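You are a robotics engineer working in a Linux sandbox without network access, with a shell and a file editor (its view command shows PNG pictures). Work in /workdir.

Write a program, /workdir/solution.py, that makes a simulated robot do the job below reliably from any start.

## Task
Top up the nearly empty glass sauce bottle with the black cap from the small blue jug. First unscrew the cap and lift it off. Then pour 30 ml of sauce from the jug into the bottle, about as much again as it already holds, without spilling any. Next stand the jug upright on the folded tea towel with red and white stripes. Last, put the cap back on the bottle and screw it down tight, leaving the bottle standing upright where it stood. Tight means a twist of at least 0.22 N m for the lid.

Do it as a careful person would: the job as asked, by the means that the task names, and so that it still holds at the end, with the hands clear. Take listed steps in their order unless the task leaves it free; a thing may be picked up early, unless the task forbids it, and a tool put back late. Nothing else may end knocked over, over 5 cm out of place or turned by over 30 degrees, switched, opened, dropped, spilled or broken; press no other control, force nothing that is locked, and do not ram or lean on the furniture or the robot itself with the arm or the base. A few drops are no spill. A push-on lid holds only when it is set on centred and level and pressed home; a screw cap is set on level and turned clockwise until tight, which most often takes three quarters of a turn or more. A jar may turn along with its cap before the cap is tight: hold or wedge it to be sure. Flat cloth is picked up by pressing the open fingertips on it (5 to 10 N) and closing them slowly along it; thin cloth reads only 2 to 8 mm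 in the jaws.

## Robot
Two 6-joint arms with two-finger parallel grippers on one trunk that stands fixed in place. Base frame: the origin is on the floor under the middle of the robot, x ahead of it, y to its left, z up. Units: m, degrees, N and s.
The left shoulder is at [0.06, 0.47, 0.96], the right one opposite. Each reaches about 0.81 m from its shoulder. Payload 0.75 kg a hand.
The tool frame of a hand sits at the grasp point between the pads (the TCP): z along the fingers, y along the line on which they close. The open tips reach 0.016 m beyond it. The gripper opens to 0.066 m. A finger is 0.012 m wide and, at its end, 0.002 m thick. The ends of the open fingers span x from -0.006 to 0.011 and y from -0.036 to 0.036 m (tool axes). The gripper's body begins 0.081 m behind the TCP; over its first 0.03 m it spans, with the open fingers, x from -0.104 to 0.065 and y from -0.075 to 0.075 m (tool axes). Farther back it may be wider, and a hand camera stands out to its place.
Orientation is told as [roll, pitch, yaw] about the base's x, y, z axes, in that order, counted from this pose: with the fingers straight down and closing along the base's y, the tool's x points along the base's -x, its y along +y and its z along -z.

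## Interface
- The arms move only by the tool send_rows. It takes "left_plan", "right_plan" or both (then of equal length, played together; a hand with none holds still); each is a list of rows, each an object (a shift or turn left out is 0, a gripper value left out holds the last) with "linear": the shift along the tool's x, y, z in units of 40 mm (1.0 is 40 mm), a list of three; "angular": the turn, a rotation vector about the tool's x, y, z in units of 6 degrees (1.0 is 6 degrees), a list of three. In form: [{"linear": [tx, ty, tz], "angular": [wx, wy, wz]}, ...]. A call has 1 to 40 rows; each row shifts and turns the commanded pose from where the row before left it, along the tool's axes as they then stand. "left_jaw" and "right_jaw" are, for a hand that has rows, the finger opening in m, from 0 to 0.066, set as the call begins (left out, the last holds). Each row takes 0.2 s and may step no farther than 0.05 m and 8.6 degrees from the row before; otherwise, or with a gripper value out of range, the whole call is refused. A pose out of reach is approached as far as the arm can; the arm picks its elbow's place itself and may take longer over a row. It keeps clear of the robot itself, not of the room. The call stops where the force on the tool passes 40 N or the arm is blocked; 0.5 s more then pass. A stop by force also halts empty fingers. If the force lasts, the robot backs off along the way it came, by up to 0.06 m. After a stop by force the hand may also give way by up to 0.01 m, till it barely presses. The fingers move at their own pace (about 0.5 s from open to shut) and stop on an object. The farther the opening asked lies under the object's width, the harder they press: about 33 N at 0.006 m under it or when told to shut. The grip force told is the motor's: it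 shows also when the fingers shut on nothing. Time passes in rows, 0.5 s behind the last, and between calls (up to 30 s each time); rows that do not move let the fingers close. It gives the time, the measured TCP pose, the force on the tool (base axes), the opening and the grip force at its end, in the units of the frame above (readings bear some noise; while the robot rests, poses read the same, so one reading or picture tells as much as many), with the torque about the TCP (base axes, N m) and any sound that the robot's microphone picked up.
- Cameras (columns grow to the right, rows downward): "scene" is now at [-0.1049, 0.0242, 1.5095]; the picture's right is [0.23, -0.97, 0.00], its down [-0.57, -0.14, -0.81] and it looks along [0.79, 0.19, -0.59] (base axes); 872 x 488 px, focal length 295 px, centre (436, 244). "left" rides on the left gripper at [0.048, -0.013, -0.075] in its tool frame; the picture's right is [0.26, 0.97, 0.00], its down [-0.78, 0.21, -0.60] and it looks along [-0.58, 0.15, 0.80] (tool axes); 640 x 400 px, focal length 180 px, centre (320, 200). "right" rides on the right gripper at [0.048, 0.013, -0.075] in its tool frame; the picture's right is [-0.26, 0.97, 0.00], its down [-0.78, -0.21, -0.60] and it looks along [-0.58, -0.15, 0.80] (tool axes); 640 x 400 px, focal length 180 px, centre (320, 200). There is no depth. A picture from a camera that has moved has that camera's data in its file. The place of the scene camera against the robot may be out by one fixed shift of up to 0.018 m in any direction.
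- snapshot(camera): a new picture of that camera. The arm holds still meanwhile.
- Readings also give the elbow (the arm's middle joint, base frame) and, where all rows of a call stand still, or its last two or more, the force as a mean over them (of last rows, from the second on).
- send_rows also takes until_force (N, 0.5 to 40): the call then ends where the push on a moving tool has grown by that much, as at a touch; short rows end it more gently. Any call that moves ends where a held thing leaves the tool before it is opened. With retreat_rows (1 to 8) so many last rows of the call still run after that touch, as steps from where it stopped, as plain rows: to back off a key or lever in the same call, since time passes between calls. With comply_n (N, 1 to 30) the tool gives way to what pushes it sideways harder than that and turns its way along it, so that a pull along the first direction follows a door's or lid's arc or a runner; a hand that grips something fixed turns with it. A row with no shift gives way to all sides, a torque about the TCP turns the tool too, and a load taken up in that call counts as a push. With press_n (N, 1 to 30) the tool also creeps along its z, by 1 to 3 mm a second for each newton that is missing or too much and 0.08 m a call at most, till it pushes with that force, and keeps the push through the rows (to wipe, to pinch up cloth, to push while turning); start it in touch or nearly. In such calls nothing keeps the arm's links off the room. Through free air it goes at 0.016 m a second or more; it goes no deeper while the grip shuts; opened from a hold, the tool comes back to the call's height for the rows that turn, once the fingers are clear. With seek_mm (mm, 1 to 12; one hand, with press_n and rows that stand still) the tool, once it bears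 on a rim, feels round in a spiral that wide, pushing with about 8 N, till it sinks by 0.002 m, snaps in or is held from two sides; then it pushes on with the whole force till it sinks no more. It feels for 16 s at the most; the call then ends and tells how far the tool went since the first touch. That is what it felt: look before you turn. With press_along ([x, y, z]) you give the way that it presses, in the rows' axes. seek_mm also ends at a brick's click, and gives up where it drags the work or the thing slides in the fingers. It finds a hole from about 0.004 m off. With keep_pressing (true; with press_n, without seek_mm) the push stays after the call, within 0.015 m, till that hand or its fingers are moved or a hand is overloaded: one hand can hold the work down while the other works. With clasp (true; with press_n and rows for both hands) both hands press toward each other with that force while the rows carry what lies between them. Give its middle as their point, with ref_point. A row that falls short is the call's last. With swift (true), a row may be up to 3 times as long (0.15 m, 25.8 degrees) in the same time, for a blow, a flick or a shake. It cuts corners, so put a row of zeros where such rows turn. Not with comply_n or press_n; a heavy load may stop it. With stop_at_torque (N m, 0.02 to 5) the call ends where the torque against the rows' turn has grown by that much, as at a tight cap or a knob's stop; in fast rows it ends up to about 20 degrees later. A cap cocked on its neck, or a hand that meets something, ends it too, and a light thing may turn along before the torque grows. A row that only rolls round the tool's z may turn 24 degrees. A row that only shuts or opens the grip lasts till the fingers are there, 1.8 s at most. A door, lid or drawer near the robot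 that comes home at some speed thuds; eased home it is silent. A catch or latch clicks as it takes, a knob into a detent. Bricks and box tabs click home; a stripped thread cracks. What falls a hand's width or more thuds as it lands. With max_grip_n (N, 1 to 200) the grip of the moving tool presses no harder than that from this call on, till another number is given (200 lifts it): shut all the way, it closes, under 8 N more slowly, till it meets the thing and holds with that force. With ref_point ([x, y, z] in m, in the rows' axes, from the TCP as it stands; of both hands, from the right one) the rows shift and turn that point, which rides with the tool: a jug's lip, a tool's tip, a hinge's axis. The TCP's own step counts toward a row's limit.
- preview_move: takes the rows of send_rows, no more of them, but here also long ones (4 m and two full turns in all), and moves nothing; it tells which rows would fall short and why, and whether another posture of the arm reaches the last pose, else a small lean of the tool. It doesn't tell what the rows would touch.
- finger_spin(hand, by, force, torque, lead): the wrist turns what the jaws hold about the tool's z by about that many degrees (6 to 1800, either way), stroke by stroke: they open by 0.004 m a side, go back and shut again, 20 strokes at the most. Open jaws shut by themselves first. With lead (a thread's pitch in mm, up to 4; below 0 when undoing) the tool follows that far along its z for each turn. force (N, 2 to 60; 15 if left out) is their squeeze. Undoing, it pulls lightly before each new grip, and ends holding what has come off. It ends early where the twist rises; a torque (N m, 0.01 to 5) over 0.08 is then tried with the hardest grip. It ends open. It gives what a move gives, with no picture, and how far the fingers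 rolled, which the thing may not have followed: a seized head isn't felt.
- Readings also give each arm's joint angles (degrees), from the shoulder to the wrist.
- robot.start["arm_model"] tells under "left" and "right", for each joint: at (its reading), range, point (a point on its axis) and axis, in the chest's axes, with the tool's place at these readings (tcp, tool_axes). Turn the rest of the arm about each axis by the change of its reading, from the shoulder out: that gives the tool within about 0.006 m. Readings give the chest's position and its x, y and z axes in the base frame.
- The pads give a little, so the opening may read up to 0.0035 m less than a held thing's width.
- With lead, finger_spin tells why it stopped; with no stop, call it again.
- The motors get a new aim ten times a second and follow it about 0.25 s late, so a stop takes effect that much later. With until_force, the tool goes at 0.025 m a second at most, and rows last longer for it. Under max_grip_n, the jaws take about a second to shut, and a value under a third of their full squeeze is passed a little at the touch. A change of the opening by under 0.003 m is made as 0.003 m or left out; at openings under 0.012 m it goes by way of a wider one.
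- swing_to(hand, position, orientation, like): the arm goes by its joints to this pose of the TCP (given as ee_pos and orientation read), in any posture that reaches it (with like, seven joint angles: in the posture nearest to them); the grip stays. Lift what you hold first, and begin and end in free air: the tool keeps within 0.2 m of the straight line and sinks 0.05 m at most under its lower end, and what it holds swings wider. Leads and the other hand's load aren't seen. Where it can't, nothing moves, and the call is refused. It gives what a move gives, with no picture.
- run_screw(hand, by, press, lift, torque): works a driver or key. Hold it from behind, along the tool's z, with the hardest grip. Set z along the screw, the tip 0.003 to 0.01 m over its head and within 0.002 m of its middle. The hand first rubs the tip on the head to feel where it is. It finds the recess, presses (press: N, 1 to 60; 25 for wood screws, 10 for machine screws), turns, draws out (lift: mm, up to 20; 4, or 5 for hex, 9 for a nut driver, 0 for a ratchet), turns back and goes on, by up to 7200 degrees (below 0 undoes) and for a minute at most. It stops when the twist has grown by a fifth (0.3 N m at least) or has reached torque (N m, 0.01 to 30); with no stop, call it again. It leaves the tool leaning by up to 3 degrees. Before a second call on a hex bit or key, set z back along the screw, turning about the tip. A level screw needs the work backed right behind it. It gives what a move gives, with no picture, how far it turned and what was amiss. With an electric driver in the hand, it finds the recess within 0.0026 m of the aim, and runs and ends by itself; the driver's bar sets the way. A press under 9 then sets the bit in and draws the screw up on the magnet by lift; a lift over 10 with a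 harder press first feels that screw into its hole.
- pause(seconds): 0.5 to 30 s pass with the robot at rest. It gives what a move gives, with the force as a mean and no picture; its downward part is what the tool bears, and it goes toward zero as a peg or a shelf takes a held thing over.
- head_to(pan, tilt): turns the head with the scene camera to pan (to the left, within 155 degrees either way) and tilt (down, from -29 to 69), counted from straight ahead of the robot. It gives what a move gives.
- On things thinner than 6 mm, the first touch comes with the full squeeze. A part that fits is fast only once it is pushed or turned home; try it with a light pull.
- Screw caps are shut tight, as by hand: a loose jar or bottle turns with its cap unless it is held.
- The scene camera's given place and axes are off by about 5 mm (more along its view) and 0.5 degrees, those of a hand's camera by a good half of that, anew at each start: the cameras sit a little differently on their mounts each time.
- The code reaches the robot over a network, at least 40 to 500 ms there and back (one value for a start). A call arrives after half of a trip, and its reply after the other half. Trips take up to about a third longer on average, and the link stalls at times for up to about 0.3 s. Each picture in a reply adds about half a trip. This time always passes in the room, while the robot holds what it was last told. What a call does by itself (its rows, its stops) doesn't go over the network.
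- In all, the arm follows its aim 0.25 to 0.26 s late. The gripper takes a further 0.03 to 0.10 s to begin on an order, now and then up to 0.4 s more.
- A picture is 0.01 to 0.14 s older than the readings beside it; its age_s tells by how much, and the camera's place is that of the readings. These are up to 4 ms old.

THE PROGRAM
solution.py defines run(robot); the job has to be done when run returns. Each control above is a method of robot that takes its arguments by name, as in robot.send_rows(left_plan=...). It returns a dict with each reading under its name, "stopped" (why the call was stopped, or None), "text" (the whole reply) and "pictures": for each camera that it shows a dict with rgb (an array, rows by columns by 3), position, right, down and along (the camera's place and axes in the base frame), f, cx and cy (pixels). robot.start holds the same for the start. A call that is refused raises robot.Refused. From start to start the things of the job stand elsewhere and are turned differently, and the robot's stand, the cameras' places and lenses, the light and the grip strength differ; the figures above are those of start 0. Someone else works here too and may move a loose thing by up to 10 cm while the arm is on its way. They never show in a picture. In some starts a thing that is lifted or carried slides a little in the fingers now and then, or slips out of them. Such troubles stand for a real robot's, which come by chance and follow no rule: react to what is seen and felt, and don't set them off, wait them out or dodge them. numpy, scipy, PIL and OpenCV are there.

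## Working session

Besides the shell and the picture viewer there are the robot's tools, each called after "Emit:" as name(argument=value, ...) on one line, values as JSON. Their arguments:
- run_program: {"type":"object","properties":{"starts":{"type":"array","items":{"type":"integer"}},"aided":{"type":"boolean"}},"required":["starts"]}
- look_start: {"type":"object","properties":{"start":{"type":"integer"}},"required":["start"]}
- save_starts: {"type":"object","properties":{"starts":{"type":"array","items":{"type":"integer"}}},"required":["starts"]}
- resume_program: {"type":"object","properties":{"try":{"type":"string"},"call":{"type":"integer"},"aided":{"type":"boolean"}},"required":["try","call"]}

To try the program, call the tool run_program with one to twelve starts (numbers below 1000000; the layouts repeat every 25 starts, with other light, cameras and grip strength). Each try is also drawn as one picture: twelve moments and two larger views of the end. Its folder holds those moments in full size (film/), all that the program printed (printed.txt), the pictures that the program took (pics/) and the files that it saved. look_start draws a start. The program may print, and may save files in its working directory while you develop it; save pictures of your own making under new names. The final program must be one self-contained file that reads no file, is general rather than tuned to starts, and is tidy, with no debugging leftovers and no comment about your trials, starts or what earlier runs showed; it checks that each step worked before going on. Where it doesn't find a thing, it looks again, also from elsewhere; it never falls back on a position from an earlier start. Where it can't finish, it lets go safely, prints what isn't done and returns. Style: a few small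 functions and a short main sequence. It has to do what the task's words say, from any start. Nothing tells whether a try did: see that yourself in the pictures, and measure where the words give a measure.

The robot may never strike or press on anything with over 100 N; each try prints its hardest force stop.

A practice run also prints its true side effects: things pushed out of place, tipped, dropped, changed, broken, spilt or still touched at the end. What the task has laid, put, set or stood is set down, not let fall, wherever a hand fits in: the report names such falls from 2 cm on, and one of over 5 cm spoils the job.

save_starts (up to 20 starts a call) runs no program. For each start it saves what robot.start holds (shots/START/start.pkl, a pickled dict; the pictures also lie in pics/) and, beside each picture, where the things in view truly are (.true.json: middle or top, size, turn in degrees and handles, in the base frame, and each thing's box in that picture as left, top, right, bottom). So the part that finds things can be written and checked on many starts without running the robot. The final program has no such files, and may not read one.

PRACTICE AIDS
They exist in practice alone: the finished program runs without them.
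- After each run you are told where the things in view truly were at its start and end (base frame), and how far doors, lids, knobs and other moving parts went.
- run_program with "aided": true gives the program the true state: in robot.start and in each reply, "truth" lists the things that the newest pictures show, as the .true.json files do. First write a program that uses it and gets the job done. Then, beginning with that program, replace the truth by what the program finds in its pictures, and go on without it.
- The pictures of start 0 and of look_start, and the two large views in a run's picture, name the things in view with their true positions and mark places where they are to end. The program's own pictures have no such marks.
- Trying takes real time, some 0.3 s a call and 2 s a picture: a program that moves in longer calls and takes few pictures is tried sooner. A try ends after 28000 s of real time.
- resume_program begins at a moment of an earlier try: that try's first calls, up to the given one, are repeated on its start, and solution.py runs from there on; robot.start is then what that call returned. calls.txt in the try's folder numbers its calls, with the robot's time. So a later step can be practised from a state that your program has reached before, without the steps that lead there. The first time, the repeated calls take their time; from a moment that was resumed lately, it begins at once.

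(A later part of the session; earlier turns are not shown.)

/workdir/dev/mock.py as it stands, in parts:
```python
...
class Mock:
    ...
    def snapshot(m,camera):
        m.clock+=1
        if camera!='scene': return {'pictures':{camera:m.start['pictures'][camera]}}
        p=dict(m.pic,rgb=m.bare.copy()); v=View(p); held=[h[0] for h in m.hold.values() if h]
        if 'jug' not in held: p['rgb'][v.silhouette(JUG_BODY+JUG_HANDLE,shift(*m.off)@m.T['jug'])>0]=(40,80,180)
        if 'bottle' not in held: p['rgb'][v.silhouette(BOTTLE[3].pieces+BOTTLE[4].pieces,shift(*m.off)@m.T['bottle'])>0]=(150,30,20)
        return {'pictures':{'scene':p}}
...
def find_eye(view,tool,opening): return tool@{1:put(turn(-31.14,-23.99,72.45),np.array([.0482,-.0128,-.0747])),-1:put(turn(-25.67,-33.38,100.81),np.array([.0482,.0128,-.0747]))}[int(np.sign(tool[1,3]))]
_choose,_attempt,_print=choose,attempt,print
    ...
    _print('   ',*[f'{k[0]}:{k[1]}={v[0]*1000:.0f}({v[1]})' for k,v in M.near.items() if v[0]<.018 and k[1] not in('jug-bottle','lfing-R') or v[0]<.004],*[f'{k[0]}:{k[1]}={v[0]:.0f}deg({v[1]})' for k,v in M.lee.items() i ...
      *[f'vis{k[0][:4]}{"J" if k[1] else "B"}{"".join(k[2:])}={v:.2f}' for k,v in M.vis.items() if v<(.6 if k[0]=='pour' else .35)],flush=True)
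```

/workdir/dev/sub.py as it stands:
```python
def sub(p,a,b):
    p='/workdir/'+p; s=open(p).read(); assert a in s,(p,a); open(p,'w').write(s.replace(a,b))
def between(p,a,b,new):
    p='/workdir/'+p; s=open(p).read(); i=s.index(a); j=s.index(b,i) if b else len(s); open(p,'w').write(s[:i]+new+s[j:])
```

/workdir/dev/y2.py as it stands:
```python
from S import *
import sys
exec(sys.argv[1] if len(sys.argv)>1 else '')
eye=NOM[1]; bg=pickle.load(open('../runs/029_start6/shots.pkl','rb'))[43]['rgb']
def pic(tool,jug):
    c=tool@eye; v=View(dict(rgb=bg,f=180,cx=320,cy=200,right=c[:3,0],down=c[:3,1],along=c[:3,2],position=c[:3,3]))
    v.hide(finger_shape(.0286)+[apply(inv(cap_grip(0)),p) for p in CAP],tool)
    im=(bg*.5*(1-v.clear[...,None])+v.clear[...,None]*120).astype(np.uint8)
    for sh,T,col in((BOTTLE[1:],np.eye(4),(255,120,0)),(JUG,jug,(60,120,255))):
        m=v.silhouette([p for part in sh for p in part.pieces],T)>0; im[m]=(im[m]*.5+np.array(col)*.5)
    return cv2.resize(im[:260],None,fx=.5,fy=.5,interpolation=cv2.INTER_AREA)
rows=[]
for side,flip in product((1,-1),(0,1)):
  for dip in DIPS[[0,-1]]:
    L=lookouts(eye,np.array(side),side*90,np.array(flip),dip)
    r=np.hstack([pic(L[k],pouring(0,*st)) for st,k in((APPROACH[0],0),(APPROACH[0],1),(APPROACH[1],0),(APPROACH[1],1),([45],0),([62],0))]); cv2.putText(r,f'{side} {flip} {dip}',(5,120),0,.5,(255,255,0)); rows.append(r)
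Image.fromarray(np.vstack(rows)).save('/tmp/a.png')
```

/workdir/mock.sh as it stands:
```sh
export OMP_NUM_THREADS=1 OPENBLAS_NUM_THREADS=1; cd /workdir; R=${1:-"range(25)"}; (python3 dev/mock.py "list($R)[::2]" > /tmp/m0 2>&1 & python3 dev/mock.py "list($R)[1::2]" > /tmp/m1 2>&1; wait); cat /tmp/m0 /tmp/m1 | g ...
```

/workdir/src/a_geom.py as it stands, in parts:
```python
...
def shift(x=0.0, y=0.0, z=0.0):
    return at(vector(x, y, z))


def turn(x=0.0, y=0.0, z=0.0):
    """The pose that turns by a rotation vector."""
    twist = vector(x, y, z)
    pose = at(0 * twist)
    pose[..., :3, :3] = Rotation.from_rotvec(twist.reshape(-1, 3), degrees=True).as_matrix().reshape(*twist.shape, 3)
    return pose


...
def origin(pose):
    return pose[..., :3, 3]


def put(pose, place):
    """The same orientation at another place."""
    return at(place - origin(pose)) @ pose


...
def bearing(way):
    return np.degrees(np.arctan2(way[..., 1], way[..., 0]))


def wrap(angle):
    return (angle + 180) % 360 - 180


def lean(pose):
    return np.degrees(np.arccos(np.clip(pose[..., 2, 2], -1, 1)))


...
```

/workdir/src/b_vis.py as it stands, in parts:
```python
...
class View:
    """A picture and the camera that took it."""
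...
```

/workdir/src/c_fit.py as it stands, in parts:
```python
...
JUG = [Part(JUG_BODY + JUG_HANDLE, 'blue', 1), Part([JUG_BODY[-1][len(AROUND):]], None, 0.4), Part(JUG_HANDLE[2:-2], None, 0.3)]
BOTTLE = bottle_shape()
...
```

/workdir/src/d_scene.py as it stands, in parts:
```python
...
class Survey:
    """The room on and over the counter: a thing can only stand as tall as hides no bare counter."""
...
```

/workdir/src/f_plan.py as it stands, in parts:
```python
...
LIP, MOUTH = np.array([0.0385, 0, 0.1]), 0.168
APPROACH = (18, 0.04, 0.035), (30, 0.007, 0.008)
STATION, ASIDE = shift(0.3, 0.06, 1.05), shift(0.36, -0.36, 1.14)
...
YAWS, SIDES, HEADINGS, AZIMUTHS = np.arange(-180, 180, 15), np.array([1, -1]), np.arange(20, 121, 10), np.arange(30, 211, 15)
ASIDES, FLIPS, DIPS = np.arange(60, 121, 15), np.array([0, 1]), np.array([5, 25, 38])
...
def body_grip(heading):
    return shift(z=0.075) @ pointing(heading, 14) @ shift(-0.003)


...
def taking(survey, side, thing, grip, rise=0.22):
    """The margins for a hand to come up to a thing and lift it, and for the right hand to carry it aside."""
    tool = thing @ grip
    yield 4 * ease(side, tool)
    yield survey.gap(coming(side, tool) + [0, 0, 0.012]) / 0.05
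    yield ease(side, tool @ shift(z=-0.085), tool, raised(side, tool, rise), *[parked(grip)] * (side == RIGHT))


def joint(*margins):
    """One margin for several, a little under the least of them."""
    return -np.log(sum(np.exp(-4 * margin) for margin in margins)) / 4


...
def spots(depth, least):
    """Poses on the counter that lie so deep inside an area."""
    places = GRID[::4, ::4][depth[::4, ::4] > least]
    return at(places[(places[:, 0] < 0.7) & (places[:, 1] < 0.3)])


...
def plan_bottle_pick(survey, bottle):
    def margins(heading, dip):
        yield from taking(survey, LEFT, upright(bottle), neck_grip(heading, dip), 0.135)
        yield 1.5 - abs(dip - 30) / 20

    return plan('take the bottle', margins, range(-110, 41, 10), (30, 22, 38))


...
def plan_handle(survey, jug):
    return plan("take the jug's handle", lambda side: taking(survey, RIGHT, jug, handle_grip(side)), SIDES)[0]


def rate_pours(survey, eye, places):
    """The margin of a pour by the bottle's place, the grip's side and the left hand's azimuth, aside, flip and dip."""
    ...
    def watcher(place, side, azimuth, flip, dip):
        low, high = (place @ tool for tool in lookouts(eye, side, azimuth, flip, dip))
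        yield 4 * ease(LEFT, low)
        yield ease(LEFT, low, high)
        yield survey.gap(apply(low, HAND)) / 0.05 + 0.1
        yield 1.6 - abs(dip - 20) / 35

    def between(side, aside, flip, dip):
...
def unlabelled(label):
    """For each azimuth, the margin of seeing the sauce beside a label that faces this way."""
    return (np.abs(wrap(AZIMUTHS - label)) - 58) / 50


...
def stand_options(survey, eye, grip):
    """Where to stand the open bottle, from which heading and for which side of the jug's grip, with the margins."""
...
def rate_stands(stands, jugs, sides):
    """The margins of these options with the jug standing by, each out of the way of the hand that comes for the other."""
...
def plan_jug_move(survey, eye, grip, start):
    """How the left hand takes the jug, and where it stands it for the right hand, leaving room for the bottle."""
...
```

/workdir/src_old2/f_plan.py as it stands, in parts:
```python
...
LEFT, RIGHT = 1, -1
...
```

```bash
cd /workdir; python3 - <<'E'
import sys; sys.path.insert(0,'dev')
from sub import *
sub('src/f_plan.py',"    return -np.log(sum(np.exp(-4 * margin) for margin in margins)) / 4","    return sum(np.maximum(margin, 1e-4) ** -3 for margin in margins) ** (-1 / 3) - 1e-3")
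E
cat > dev/y3.py <<'E'
# planner only; run through mock's EXTRA
FN={}; _rate=rate
def rate(m,*c): FN[m.__name__+str(len(c))]=(m,c); return _rate(m,*c)
def terms(name,*v): return name[:-1]+str([round(float(np.ravel(x)[0]),1) for x in FN[name][0](*(np.asarray(x)[None] for x in v))]).replace(' ','')
def run(M):
    M.step='x'; eye=find_eye(None,shift(y=1),0); eye=inv(shift(y=1))@eye
    view=View(M.pic); B=shift(*M.off)@M.T['bottle']; J=shift(*M.off)@M.T['jug']
    h,d=plan_bottle_pick(Survey(view,[(BOTTLE,B)]),B); out=[terms('margins2',h,d)]
    label=-(h-bearing(B[:3,0])); hd=-55+np.clip(wrap(-40-label),-30,40); lab=hd+label
    grip=turn(z=-lab)@body_grip(90)
    M.hold['right']=('bottle',None); view=View(M.snapshot('scene')['pictures']['scene']); sv=Survey(view,[(JUG,J)])
    out+=[f'label {wrap(lab):.0f}']
    P=spots(sv.ground,.035); T=rate_pours(sv,eye,P)
    out.append('pours '+' '.join(f'{s}{f}:{T[:,i,:,:,f].max():.2f}' for i,s in enumerate('+-') for f in(0,1)))
    try:
        g,j=plan_jug_move(sv,eye,grip,J); out.append(f'\n    jug {j[:2,3].round(2)} {bearing(j[:3,0]):.0f}')
        side=plan_handle(sv,j); hh,dd=round(bearing(g[:3,2])),round(lean(g)-90); out+=[hh,dd,terms('picking2',hh,dd),terms('retaking3',put(np.eye(4),origin(j)),bearing(j[:3,0]),side),'placing',[round(float(x),1) for x in taking(sv,LEFT,j,g,.07)]]
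        st=stand_options(sv,eye,grip); f=dict(FN); k=rate_stands(st,j[None],side[None])[0].argmax(); pl,hd=st[0][k],st[1][k]; out+=[f'\n    side {side} bottle {pl[:2,3].round(2)} hd {hd}',terms('margins2',0,k)]; FN.update(f); out+=[terms('margins2',pl,hd)]
        b=pl@turn(z=hd-bearing(grip[:3,2])); table=joint(rate_pours(sv,eye,pl[None])[0,int(side<0)],unlabelled(bearing(b[:3,0]))[:,None,None,None]); az,a,fl,dp=_choose('pour',table,AZIMUTHS,ASIDES,FLIPS,DIPS)
        out+=['\n   ',az,a,fl,dp,terms('pourer4',pl,side,az,a),terms('watcher5',pl,side,az,fl,dp),terms('between4',side,a,fl,dp),f'label {unlabelled(bearing(b[:3,0]))[AZIMUTHS==az][0]:.1f}']
    except Trouble as t: out.append(str(t))
    PL.extend(['|',*out])
E
EXTRA="$(cat dev/y3.py)" ./mock.sh | cut -c1-300 | sed -E 's/off 0 yaw -?0//'
```

```text
== 0  5s  movejug=0.26 | margins[5.8,0.9,1.4,1.1] label -71 pours +0:0.48 +1:0.45 -0:0.50 -1:0.48 
    jug [0.54 0.1 ] 0 10 45 picking[15.2,0.4,3.8,1.8,1.2] retaking[6.0,0.6,1.5,1.0] placing [5.4, 1.0, 1.4] 
    side 1 bottle [0.32 0.08] hd 30 margins[1.5,0.3,0.7,3.4] margins[12.3,0.4,1.1,0.5,1.1] 
    75 90 0 38 pourer[6.1,0.8,3.4,1.1] watcher[10.9,1.1,0.6,1.1] between[1.1] label 1.9
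== 2  8s  movejug=0.41 | margins[11.6,2.5,2.9,1.5] label -104 pours +0:0.67 +1:0.66 -0:0.59 -1:0.65 
    jug [0.34 0.04] -45 20 45 picking[6.8,0.6,1.3,1.4,1.2] retaking[12.0,2.0,2.4,1.2] placing [11.6, 1.4, 2.9] 
    side 1 bottle [ 0.34 -0.1 ] hd 80 margins[1.3,0.6,1.4,2.8] margins[10.3,1.6,2.6,1.2,2.0] 
    105 75 1 38 pourer[12.1,1.1,4.4,1.0] watcher[6.9,1.2,2.3,1.1] between[1.1] label 1.7
== 4  7s  movejug=0.33 | margins[10.1,1.1,2.3,1.5] label -175 pours +0:0.54 +1:0.62 -0:0.38 -1:0.56 
    jug [0.36 0.02] -45 20 45 picking[8.0,0.6,2.0,1.4,1.2] retaking[11.1,1.7,2.5,1.3] placing [11.8, 1.1, 2.9] 
    side 1 bottle [ 0.34 -0.1 ] hd 100 margins[0.9,0.4,0.9,2.3] margins[13.4,0.7,3.4,0.7,0.6] 
    105 75 1 38 pourer[12.1,1.1,3.8,1.0] watcher[6.9,1.2,1.4,1.1] between[1.1] label 0.6
== 6  5s  movejug=0.41 | margins[13.1,1.1,3.3,1.1] label 52 pours +0:0.68 +1:0.66 -0:0.60 -1:0.65 
    jug [0.38 0.12] 75 -170 45 picking[11.4,0.9,2.9,1.8,1.2] retaking[6.2,2.0,1.6,1.6] placing [15.7, 0.7, 3.9] 
    side -1 bottle [ 0.34 -0.1 ] hd 20 margins[1.6,0.5,1.0,2.7] margins[11.5,2.5,1.7,0.7,4.0] 
    90 75 1 38 pourer[9.3,1.3,3.8,1.0] watcher[4.6,1.1,2.2,1.1] between[1.1] label 1.0
== 8  5s  movejug=0.41 | margins[10.7,1.8,2.5,1.5] label 42 pours +0:0.65 +1:0.66 -0:0.54 -1:0.64 
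    jug [0.36 0.06] -30 -10 45 picking[8.5,0.6,2.1,1.8,1.2] retaking[6.4,2.3,1.6,1.5] placing [7.0, 0.9, 1.7] 
    side 1 bottle [ 0.34 -0.1 ] hd 20 margins[1.7,0.6,1.1,2.1] margins[11.5,2.4,1.7,1.0,3.5] 
    135 105 0 38 pourer[12.1,1.1,4.3,1.0] watcher[5.8,1.4,2.1,1.1] between[1.0] label 2.1
== 10  7s  takebot=0.07 movejug=0.04 | margins[4.7,0.1,0.1,1.5] label -125 pours +0:0.49 +1:0.62 -0:0.22 -1:0.51 
    jug [0.34 0.04] -30 50 31 picking[6.2,0.0,1.5,0.2,0.4] retaking[6.9,1.6,1.7,1.0] placing [9.1, 0.9, 1.5] 
    side 1 bottle [ 0.34 -0.1 ] hd 80 margins[1.3,0.5,1.0,2.8] margins[10.3,1.1,2.6,1.0,1.8] 
    120 90 1 38 pourer[12.1,1.1,3.8,1.1] watcher[6.9,0.8,1.4,1.1] between[0.9] label 0.9
== 12  7s  movejug=0.17 takehan=0.45 | margins[10.3,1.7,2.6,1.5] label -99 pours +0:0.48 +1:0.53 -0:0.39 -1:0.46 
    jug [0.34 0.02] -30 30 45 picking[9.5,0.2,1.8,1.0,1.2] retaking[6.8,0.5,1.7,0.9] placing [11.1, 1.0, 2.4] 
    side 1 bottle [ 0.46 -0.02] hd 100 margins[1.0,0.3,2.8,1.5] margins[10.0,1.0,2.5,1.9,1.2] 
    105 120 0 5 pourer[8.5,0.4,3.1,0.6] watcher[15.1,1.1,0.5,1.2] between[0.5] label 2.2
== 14  6s  movejug=0.36 | margins[7.8,1.2,1.4,1.1] label -152 pours +0:0.55 +1:0.65 -0:0.41 -1:0.56 
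    jug [0.34 0.02] -30 0 45 picking[4.8,0.6,1.2,2.2,1.2] retaking[6.8,2.8,1.7,1.0] placing [10.7, 0.8, 2.7] 
    side 1 bottle [ 0.34 -0.1 ] hd 90 margins[0.9,0.5,0.9,2.5] margins[12.2,1.2,3.1,1.0,1.4] 
    105 75 1 38 pourer[12.1,1.1,4.2,1.0] watcher[6.9,1.2,1.2,1.1] between[1.1] label 0.9
== 16  5s  takebot=0.32 movejug=0.19 | margins[2.8,0.3,0.7,1.5] label 0 pours +0:0.61 +1:0.43 -0:0.43 -1:0.47 
    jug [0.32 0.18] -15 40 45 picking[5.2,0.2,1.3,0.6,1.2] retaking[3.9,2.2,1.0,0.6] placing [14.7, 2.0, 2.6] 
    side 1 bottle [0.34 0.06] hd 20 margins[0.9,0.4,0.7,1.1] margins[11.7,0.8,1.4,0.9,1.9] 
    105 120 0 38 pourer[6.5,1.0,3.7,0.6] watcher[16.6,2.9,0.8,1.1] between[0.9] label 2.3
== 18  6s  movejug=0.24 | margins[5.7,1.4,1.4,1.1] label -103 pours +0:0.66 +1:0.66 -0:0.61 -1:0.63 
    jug [0.34 0.2 ] -15 0 38 picking[6.2,0.3,1.5,2.2,0.8] retaking[4.3,1.1,1.0,0.7] placing [10.3, 0.9, 2.6] 
    side 1 bottle [ 0.36 -0.06] hd 70 margins[3.7,0.5,2.1,4.9] margins[7.4,1.1,1.5,1.4,1.2] 
    105 90 1 38 pourer[14.1,1.3,4.0,1.1] watcher[7.6,1.8,1.5,1.1] between[0.9] label 1.5
== 20  4s  movejug=0.18 | margins[6.9,1.0,1.7,1.5] label 49 pours +0:0.54 +1:0.58 -0:0.44 -1:0.20 
    jug [0.42 0.06] -45 50 45 picking[15.2,0.3,3.8,0.2,1.2] retaking[9.2,1.7,2.2,1.4] placing [10.6, 2.2, 2.5] 
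    side 1 bottle [ 0.38 -0.18] hd 20 margins[3.4,0.4,2.7,3.7] margins[8.7,2.1,1.7,0.6,4.1] 
    120 105 0 5 pourer[13.1,1.4,4.8,1.0] watcher[5.6,0.7,1.9,1.2] between[0.6] label 1.7
== 22  5s  movejug=0.39 | margins[6.2,1.1,1.5,1.5] label -122 pours +0:0.67 +1:0.65 -0:0.60 -1:0.64 
    jug [0.34 0.1 ] 75 -150 45 picking[14.4,1.2,2.5,1.0,1.2] retaking[9.5,2.5,2.3,0.9] placing [8.6, 1.0, 2.1] 
    side -1 bottle [ 0.34 -0.1 ] hd 70 margins[1.2,0.5,1.1,3.0] margins[7.2,1.1,1.7,0.6,2.2] 
    90 75 1 38 pourer[9.3,1.3,2.9,1.0] watcher[4.6,1.1,2.5,1.1] between[1.1] label 1.4
== 24  5s  movejug=0.17 takehan=0.41 | margins[6.1,1.3,1.5,1.1] label 27 pours +0:0.55 +1:0.59 -0:0.50 -1:0.48 
    jug [0.34 0.  ] -30 20 45 picking[9.6,0.2,2.1,1.4,1.2] retaking[6.7,0.4,1.6,0.7] placing [11.5, 0.8, 2.8] 
    side 1 bottle [ 0.46 -0.04] hd 80 margins[1.0,0.2,2.8,1.1] margins[12.4,0.6,3.0,1.1,0.7] 
    105 120 0 5 pourer[9.0,0.8,3.1,0.6] watcher[14.6,0.7,0.3,1.2] between[0.5] label 0.6
== 1  4s  movejug=0.19 | margins[8.7,1.4,2.2,1.5] label 48 pours +0:0.53 +1:0.46 -0:0.54 -1:0.48 
    jug [0.32 0.18] -15 40 45 picking[14.1,0.2,2.9,0.6,1.2] retaking[3.9,1.9,1.0,0.5] placing [14.7, 0.9, 2.6] 
    side 1 bottle [0.34 0.06] hd 20 margins[0.9,0.4,0.7,1.1] margins[11.7,1.2,1.4,0.5,2.3] 
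    75 90 0 5 pourer[6.5,1.0,4.0,1.1] watcher[9.8,1.6,0.6,1.2] between[0.7] label 0.8
== 3  2s  | margins[8.9,1.3,2.2,1.5] label 126 pours +0:-0.00 +1:-0.00 -0:-0.00 -1:-0.00 no room to stand the bottle
== 5  4s  movejug=0.23 | margins[8.4,1.1,2.1,1.5] label -69 pours +0:0.49 +1:0.44 -0:0.48 -1:0.36 
    jug [0.32 0.16] -30 40 45 picking[15.2,0.3,3.7,0.6,1.2] retaking[5.6,2.1,1.4,0.7] placing [17.9, 1.6, 3.4] 
    side 1 bottle [0.32 0.06] hd 20 margins[0.5,0.4,0.6,0.9] margins[11.9,1.4,1.5,0.6,2.9] 
    75 90 0 25 pourer[6.3,1.2,4.2,1.1] watcher[11.5,1.3,0.5,1.5] between[0.7] label 1.8
== 7  4s  movejug=0.34 | margins[7.4,1.4,1.9,1.5] label -95 pours +0:0.51 +1:0.53 -0:0.47 -1:0.40 
    jug [0.34 0.14] -30 30 45 picking[7.1,0.9,1.2,1.0,1.2] retaking[7.7,2.0,1.9,0.7] placing [16.3, 0.9, 4.1] 
    side 1 bottle [0.34 0.02] hd 40 margins[0.9,0.4,0.9,1.7] margins[9.2,1.4,1.1,0.7,2.8] 
    105 105 0 38 pourer[9.3,1.2,4.2,1.0] watcher[15.1,2.4,0.6,1.1] between[1.0] label 1.0
== 9  3s  movejug=0.27 takehan=0.52 | margins[11.3,2.2,2.8,1.5] label -140 pours +0:0.59 +1:0.49 -0:0.47 -1:0.31 
    jug [0.52 0.1 ] 135 -160 45 picking[6.9,0.9,1.7,1.4,1.2] retaking[3.5,0.6,0.9,2.7] placing [8.7, 1.4, 2.2] 
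    side -1 bottle [ 0.38 -0.02] hd 80 margins[2.2,0.4,0.4,3.1] margins[10.8,0.6,2.4,0.6,1.1] 
    90 60 0 25 pourer[7.3,1.1,3.6,0.6] watcher[15.5,0.8,0.9,1.5] between[0.9] label 1.2
== 11  4s  movejug=0.36 | margins[7.7,1.0,1.9,1.5] label 42 pours +0:0.61 +1:0.46 -0:0.51 -1:0.37 
    jug [0.34 0.12] -30 -10 45 picking[10.2,0.9,1.4,1.8,1.2] retaking[7.8,1.9,2.0,0.5] placing [5.9, 1.3, 1.5] 
    side 1 bottle [ 0.34 -0.16] hd 20 margins[4.1,0.5,3.1,4.3] margins[9.9,2.0,1.9,0.6,3.6] 
    105 90 0 5 pourer[15.1,1.8,5.0,1.1] watcher[10.4,1.0,1.7,1.2] between[0.7] label 1.5
== 13  3s  movejug=0.34 | margins[6.6,1.1,1.7,1.5] label -95 pours +0:0.51 +1:0.42 -0:0.41 -1:0.26 
    jug [0.42 0.14] -30 20 45 picking[14.9,0.7,3.7,1.4,1.2] retaking[5.1,1.9,1.3,1.2] placing [11.6, 1.0, 2.9] 
    side 1 bottle [ 0.4  -0.02] hd 30 margins[1.7,0.4,1.1,2.4] margins[9.9,1.2,1.0,0.6,2.5] 
    105 105 0 25 pourer[11.5,0.9,4.0,1.0] watcher[14.3,1.4,1.0,1.5] between[0.6] label 0.8
== 15  3s  movejug=0.21 takehan=0.60 | margins[14.9,2.4,3.7,1.5] label 131 pours +0:0.59 +1:0.41 -0:0.51 -1:0.47 
    jug [0.56 0.1 ] 0 10 45 picking[7.8,0.7,1.9,1.8,1.2] retaking[4.0,0.7,1.0,0.9] placing [3.5, 1.1, 0.9] 
    side 1 bottle [0.34 0.08] hd 80 margins[1.5,0.2,0.7,2.4] margins[7.1,0.6,1.4,0.6,0.3] 
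    45 60 1 38 pourer[5.6,0.5,4.1,0.6] watcher[5.3,0.6,0.8,1.1] between[1.2] label 0.4
== 17  4s  movejug=0.34 | margins[9.1,1.7,2.3,1.5] label -84 pours +0:0.66 +1:0.65 -0:0.53 -1:0.64 
    jug [0.36 0.06] -45 20 38 picking[5.6,0.5,1.1,1.4,0.8] retaking[10.7,1.9,2.4,0.6] placing [9.6, 1.2, 2.4] 
    side 1 bottle [ 0.36 -0.06] hd 40 margins[0.9,0.5,1.2,1.7] margins[6.3,1.4,1.3,0.9,2.9] 
    105 90 1 38 pourer[14.1,1.3,4.0,1.1] watcher[7.6,1.8,2.2,1.1] between[0.9] label 1.3
== 19  5s  movejug=0.29 takehan=0.58 | margins[12.2,1.8,2.9,1.5] label -73 pours +0:0.56 +1:0.46 -0:0.46 -1:0.47 
    jug [0.58 0.04] 15 -30 38 picking[10.0,0.9,2.5,1.0,0.8] retaking[4.3,0.6,1.1,1.6] placing [4.4, 2.0, 1.1] 
    side 1 bottle [0.38 0.  ] hd 40 margins[1.2,0.3,0.7,3.0] margins[8.0,0.6,1.0,0.5,0.9] 
    120 120 0 38 pourer[11.0,0.9,3.4,0.6] watcher[9.8,2.4,0.7,1.1] between[0.9] label 1.2
== 21  5s  takebot=0.52 movejug=0.31 takehan=0.41 | margins[8.9,0.5,2.2,1.1] label -97 pours +0:0.61 +1:0.59 -0:0.52 -1:0.57 
    jug [0.46 0.18] 0 30 45 picking[8.8,0.9,2.2,1.0,1.2] retaking[3.6,0.4,0.9,0.9] placing [12.6, 1.3, 2.6] 
    side 1 bottle [ 0.42 -0.14] hd 100 margins[4.9,0.5,0.7,6.2] margins[14.5,2.4,3.2,1.1,4.0] 
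    120 105 0 5 pourer[13.8,0.9,4.9,1.0] watcher[7.2,1.0,1.7,1.2] between[0.6] label 1.9
== 23  8s  movejug=0.35 | margins[7.9,1.4,1.9,1.5] label -95 pours +0:0.64 +1:0.64 -0:0.61 -1:0.53 
    jug [0.34 0.08] -30 20 45 picking[14.7,0.8,3.1,1.4,1.2] retaking[7.2,1.4,1.8,0.8] placing [14.9, 0.9, 3.7] 
    side 1 bottle [ 0.36 -0.04] hd 40 margins[0.9,0.4,1.2,1.5] margins[7.2,0.6,1.1,0.7,1.1] 
    105 90 1 38 pourer[13.3,1.0,3.6,1.1] watcher[7.1,1.8,1.5,1.1] between[0.9] label 1.0
```

```bash
cd /workdir; for r in runs/029* runs/030* runs/028* runs/027*; do grep -m1 -A1 "pour/trickle" $r/printed.txt | tr '\n' ' ' | cut -c1-170; echo $r; done 2>/dev/null| grep trickle; cd dev; python3 y2.py "APPROACH=(20,.052,.012),APPROACH[1]"
```

```text
[155] #30 pour/trickle q0.14 [0 0 1] [0 0 0]  [155] #31 pour/trickle q0.13 [0 0 0] [0 0 0]  
[187] #39 pour/trickle q0.15 [0 0 0] [0 0 0]  [187] #40 pour/trickle q0.15 [0 0 0] [0 0 0]  
[205] #44 pour/trickle q0.15 [0 0 0] [0 0 0]  [205] #45 pour/trickle q0.15 [0 0 0] [0 0 0]  
[151] #29 pour/trickle q0.42 [ 2 15 -3] [-5  7  3]  pour 21.6 30.0 lip [-29.2  14.9  73.1] [-7.7 23.6  2.4] next 23.5 
```

View /tmp/a.png

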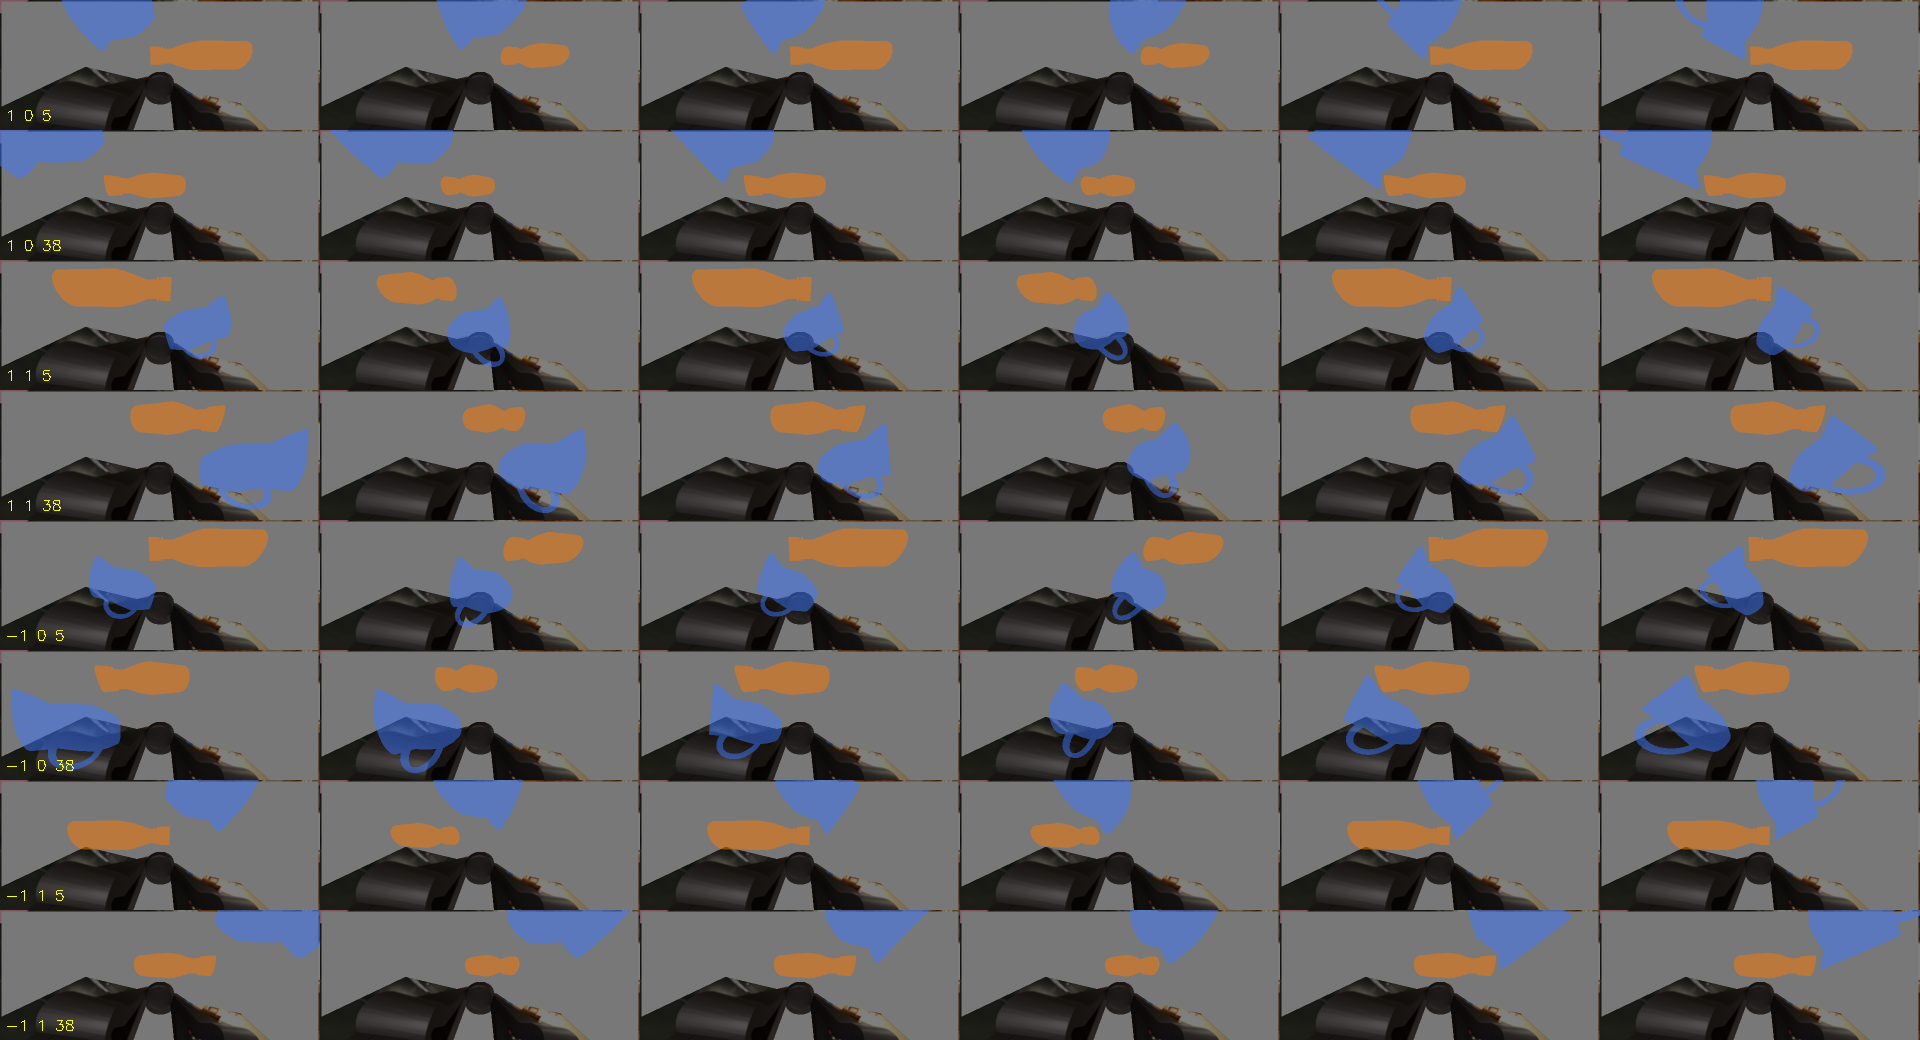

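```bash
cd /workdir; python3 - <<'E'
import sys; sys.path.insert(0,'dev')
from sub import *
sub('src/f_plan.py',"(18, 0.04, 0.035)","(20, 0.052, 0.012)")
sub('src/f_plan.py',"        yield 1.6 - abs(dip - 20) / 35\n","        yield np.where((side > 0) & (flip > 0), 1.5, 0.65 - dip / 150)\n")
sub('dev/mock.py',"v<(.6 if k[0]=='pour' else .35)","v<(.04 if k[0]=='pour' else .2)")
E
time ./mock.sh | cut -c1-500 | sed -E 's/(takehan|standtow|takebot)=0.[4-9][0-9] ?//g'
```

```text
== 0  28s off 3 yaw -0 movejug=0.26 jug[0.54 0.1 ]h0.165 standbot=0.30 pourpou=0.45[45,60,1,38] 
    lift_bottle:bottle-jug=5(hoist/lift/bend7) stand_bottle:bottle-towel=12(set_down/lower64) screw_on:bottle-towel=14(lift_off/lift/bend132) move_jug:lboth=-11deg(set_down/lower39)
== 2  26s off 4 yaw 80 movejug=0.42 jug[0.34 0.04]h0.165 standbot=0.53 pourpou=0.60[105,90,1,38] pourpou=0.64[105,90,1,38]
== 4  21s off 4 yaw 100 movejug=0.33 jug[0.36 0.02]h0.065 standbot=0.36 pourpou=0.50[105,90,1,38] pourpou=0.51[105,90,1,38] 
== 6  20s off 5 yaw -10 movejug=0.35 jug[0.38 0.12]h0.065 standbot=0.33 pourpou=0.35[105,60,1,38] pourpou=0.43[105,60,0,5]
    move_jug:jug-stamp=16(hoist/lift/bend24) move_jug:L-stamp=17(set_down/lower34)
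== 8  23s off 4 yaw -0 movejug=0.41 jug[0.36 0.06]h0.165 standbot=0.52 pourpou=0.61[105,90,1,38] pourpou=0.63[105,90,1,38]
== 10  34s off 4 yaw 80 takebot=0.07 movejug=0.04 jug[0.34 0.04]h0.165 standbot=0.45 pourpou=0.52[120,90,1,38]
    lift_bottle:bottle-r can=13(haul/stair/bend9) return_bottle:bottle-r can=13(set_down/haul/move166)
== 12  24s off 4 yaw 0 movejug=0.16 jug[0.34 0.02]h0.165 standbot=0.26 pourpou=0.28[120,120,0,25] 
    vispourJalign=0.03 vispourJsecond=0.04
== 14  22s off 3 yaw 90 movejug=0.36 jug[0.34 0.02]h0.165 standbot=0.44 pourpou=0.56[105,90,1,38] 
    visliftBlift_off=0.18
== 16  22s off 3 yaw -0 takebot=0.39 movejug=0.19 jug[0.32 0.18]h0.165 standbot=0.34 pourpou=0.41[105,105,1,38]
== 18  28s off 3 yaw 70 movejug=0.24 jug[0.34 0.2 ]h0.165 standbot=0.48 pourpou=0.61[105,90,1,38] pourpou=0.65[105,90,1,38]
    move_jug:jug-stamp=1(set_down/lower36) pour:jug-stamp=0(lift_off/lift/bend81) visliftBlift_off=0.19
== 20  18s off 4 yaw 0 movejug=0.18 jug[0.4 0.1]h0.165 standbot=0.39 pourpou=0.46[105,90,1,38]
== 22  18s off 1 yaw 0 movejug=0.34 jug[0.34 0.12]h0.165 standbot=0.32 pourpou=0.34[105,60,1,38] pourpou=0.37[105,60,0,5]
Trying to stand the open bottle near the jug: no room to stand the bottle.
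Not done: stand the open bottle near the jug; pour 30 ml into the bottle; stand the jug on the towel; put the cap back on and screw it tight; stand the bottle where it stood
== 24  15s off 313 yaw -107 movejug=0.17 jug[0.34 0.  ]h0.165 takehan=0.33 putdow=0.19
    stand_bottle:lfing-counter=-57(set_down/lower96) stand_bottle:L-jug=8(set_down/lower95) stand_bottle:L-stamp=6(set_down/lower91) visliftBlift_off=0.19
== 1  26s off 4 yaw -0 movejug=0.19 jug[0.32 0.18]h0.165 standbot=0.32 pourpou=0.40[75,90,0,5]
Trying to stand the jug where the right hand can take its handle: no room to stand the bottle.
Not done: stand the jug where the right hand can take its handle; unscrew the cap and lift it off; stand the open bottle near the jug; pour 30 ml into the bottle; stand the jug on the towel; put the cap back on and screw it tight; stand the bottle where it stood
== 3  11s off 231 yaw -46
== 5  25s off 4 yaw -0 movejug=0.23 jug[0.32 0.16]h0.165 standbot=0.29 pourpou=0.42[45,60,1,38]
    pour:jug-bottle=2(park/hoist/lift/bend81)
== 7  29s off 4 yaw 5 movejug=0.33 jug[0.34 0.14]h0.165 standbot=0.36 pourpou=0.42[105,105,1,38]
    move_jug:jug-stamp=17(set_down/lower/lift/bend30)
== 9  19s off 4 yaw 80 movejug=0.26 jug[0.52 0.1 ]h0.165 standbot=0.30 pourpou=0.39[90,60,0,5] 
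    pour:R-towel=18(grasp/take/move78)
== 11  23s off 4 yaw -0 movejug=0.34 jug[0.34 0.12]h0.165 standbot=0.36 pourpou=0.41[120,90,1,25] pourpou=0.49[105,90,0,5]
    stand_bottle:bottle-towel=8(set_down/lower/relax68) pour:jug-towel=14(lift_off/lift/bend79) screw_on:bottle-towel=8(lift_off/lift/bend125)
== 13  26s off 1 yaw -0 movejug=0.32 jug[0.42 0.14]h0.165 standbot=0.34 pourpou=0.39[105,105,1,38]
== 15  22s off 4 yaw 60 movejug=0.21 jug[0.56 0.1 ]h0.165 standbot=0.22 pourpou=0.29[45,60,1,38] standtow=0.39
    move_jug:lboth=-10deg(set_down/lower37)
== 17  22s off 4 yaw 0 movejug=0.34 jug[0.36 0.06]h0.165 standbot=0.48 pourpou=0.61[105,90,1,38] pourpou=0.62[105,90,1,38]
    move_jug:lfing-stamp=11(set_down/lower37) move_jug:jug-stamp=0(set_down/lower/lift/bend28)
== 19  25s off 4 yaw -0 movejug=0.26 jug[0.58 0.04]h0.065 standbot=0.29 pourpou=0.32[105,120,0,38] 
    pour:R-towel=18(grasp/take/move78) move_jug:lboth=-4deg(set_down/lower37) vispourJalign=0.01 vispourJsecond=0.02
== 21  20s off 4 yaw 20 movejug=0.30 jug[0.46 0.18]h0.165 standbot=0.38 pourpou=0.42[120,105,0,5] pourpou=0.43[120,105,0,5]
    lift_bottle:bottle-jug=14(hoist/lift/bend7) pour:R-towel=9(grasp/take/move76)
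== 23  21s off 4 yaw -0 movejug=0.35 jug[0.34 0.08]h0.165 standbot=0.36 pourpou=0.49[105,90,1,38] pourpou=0.57[105,90,1,38]
real	4m59.712s
user	9m17.961s
sys	0m5.114s
```

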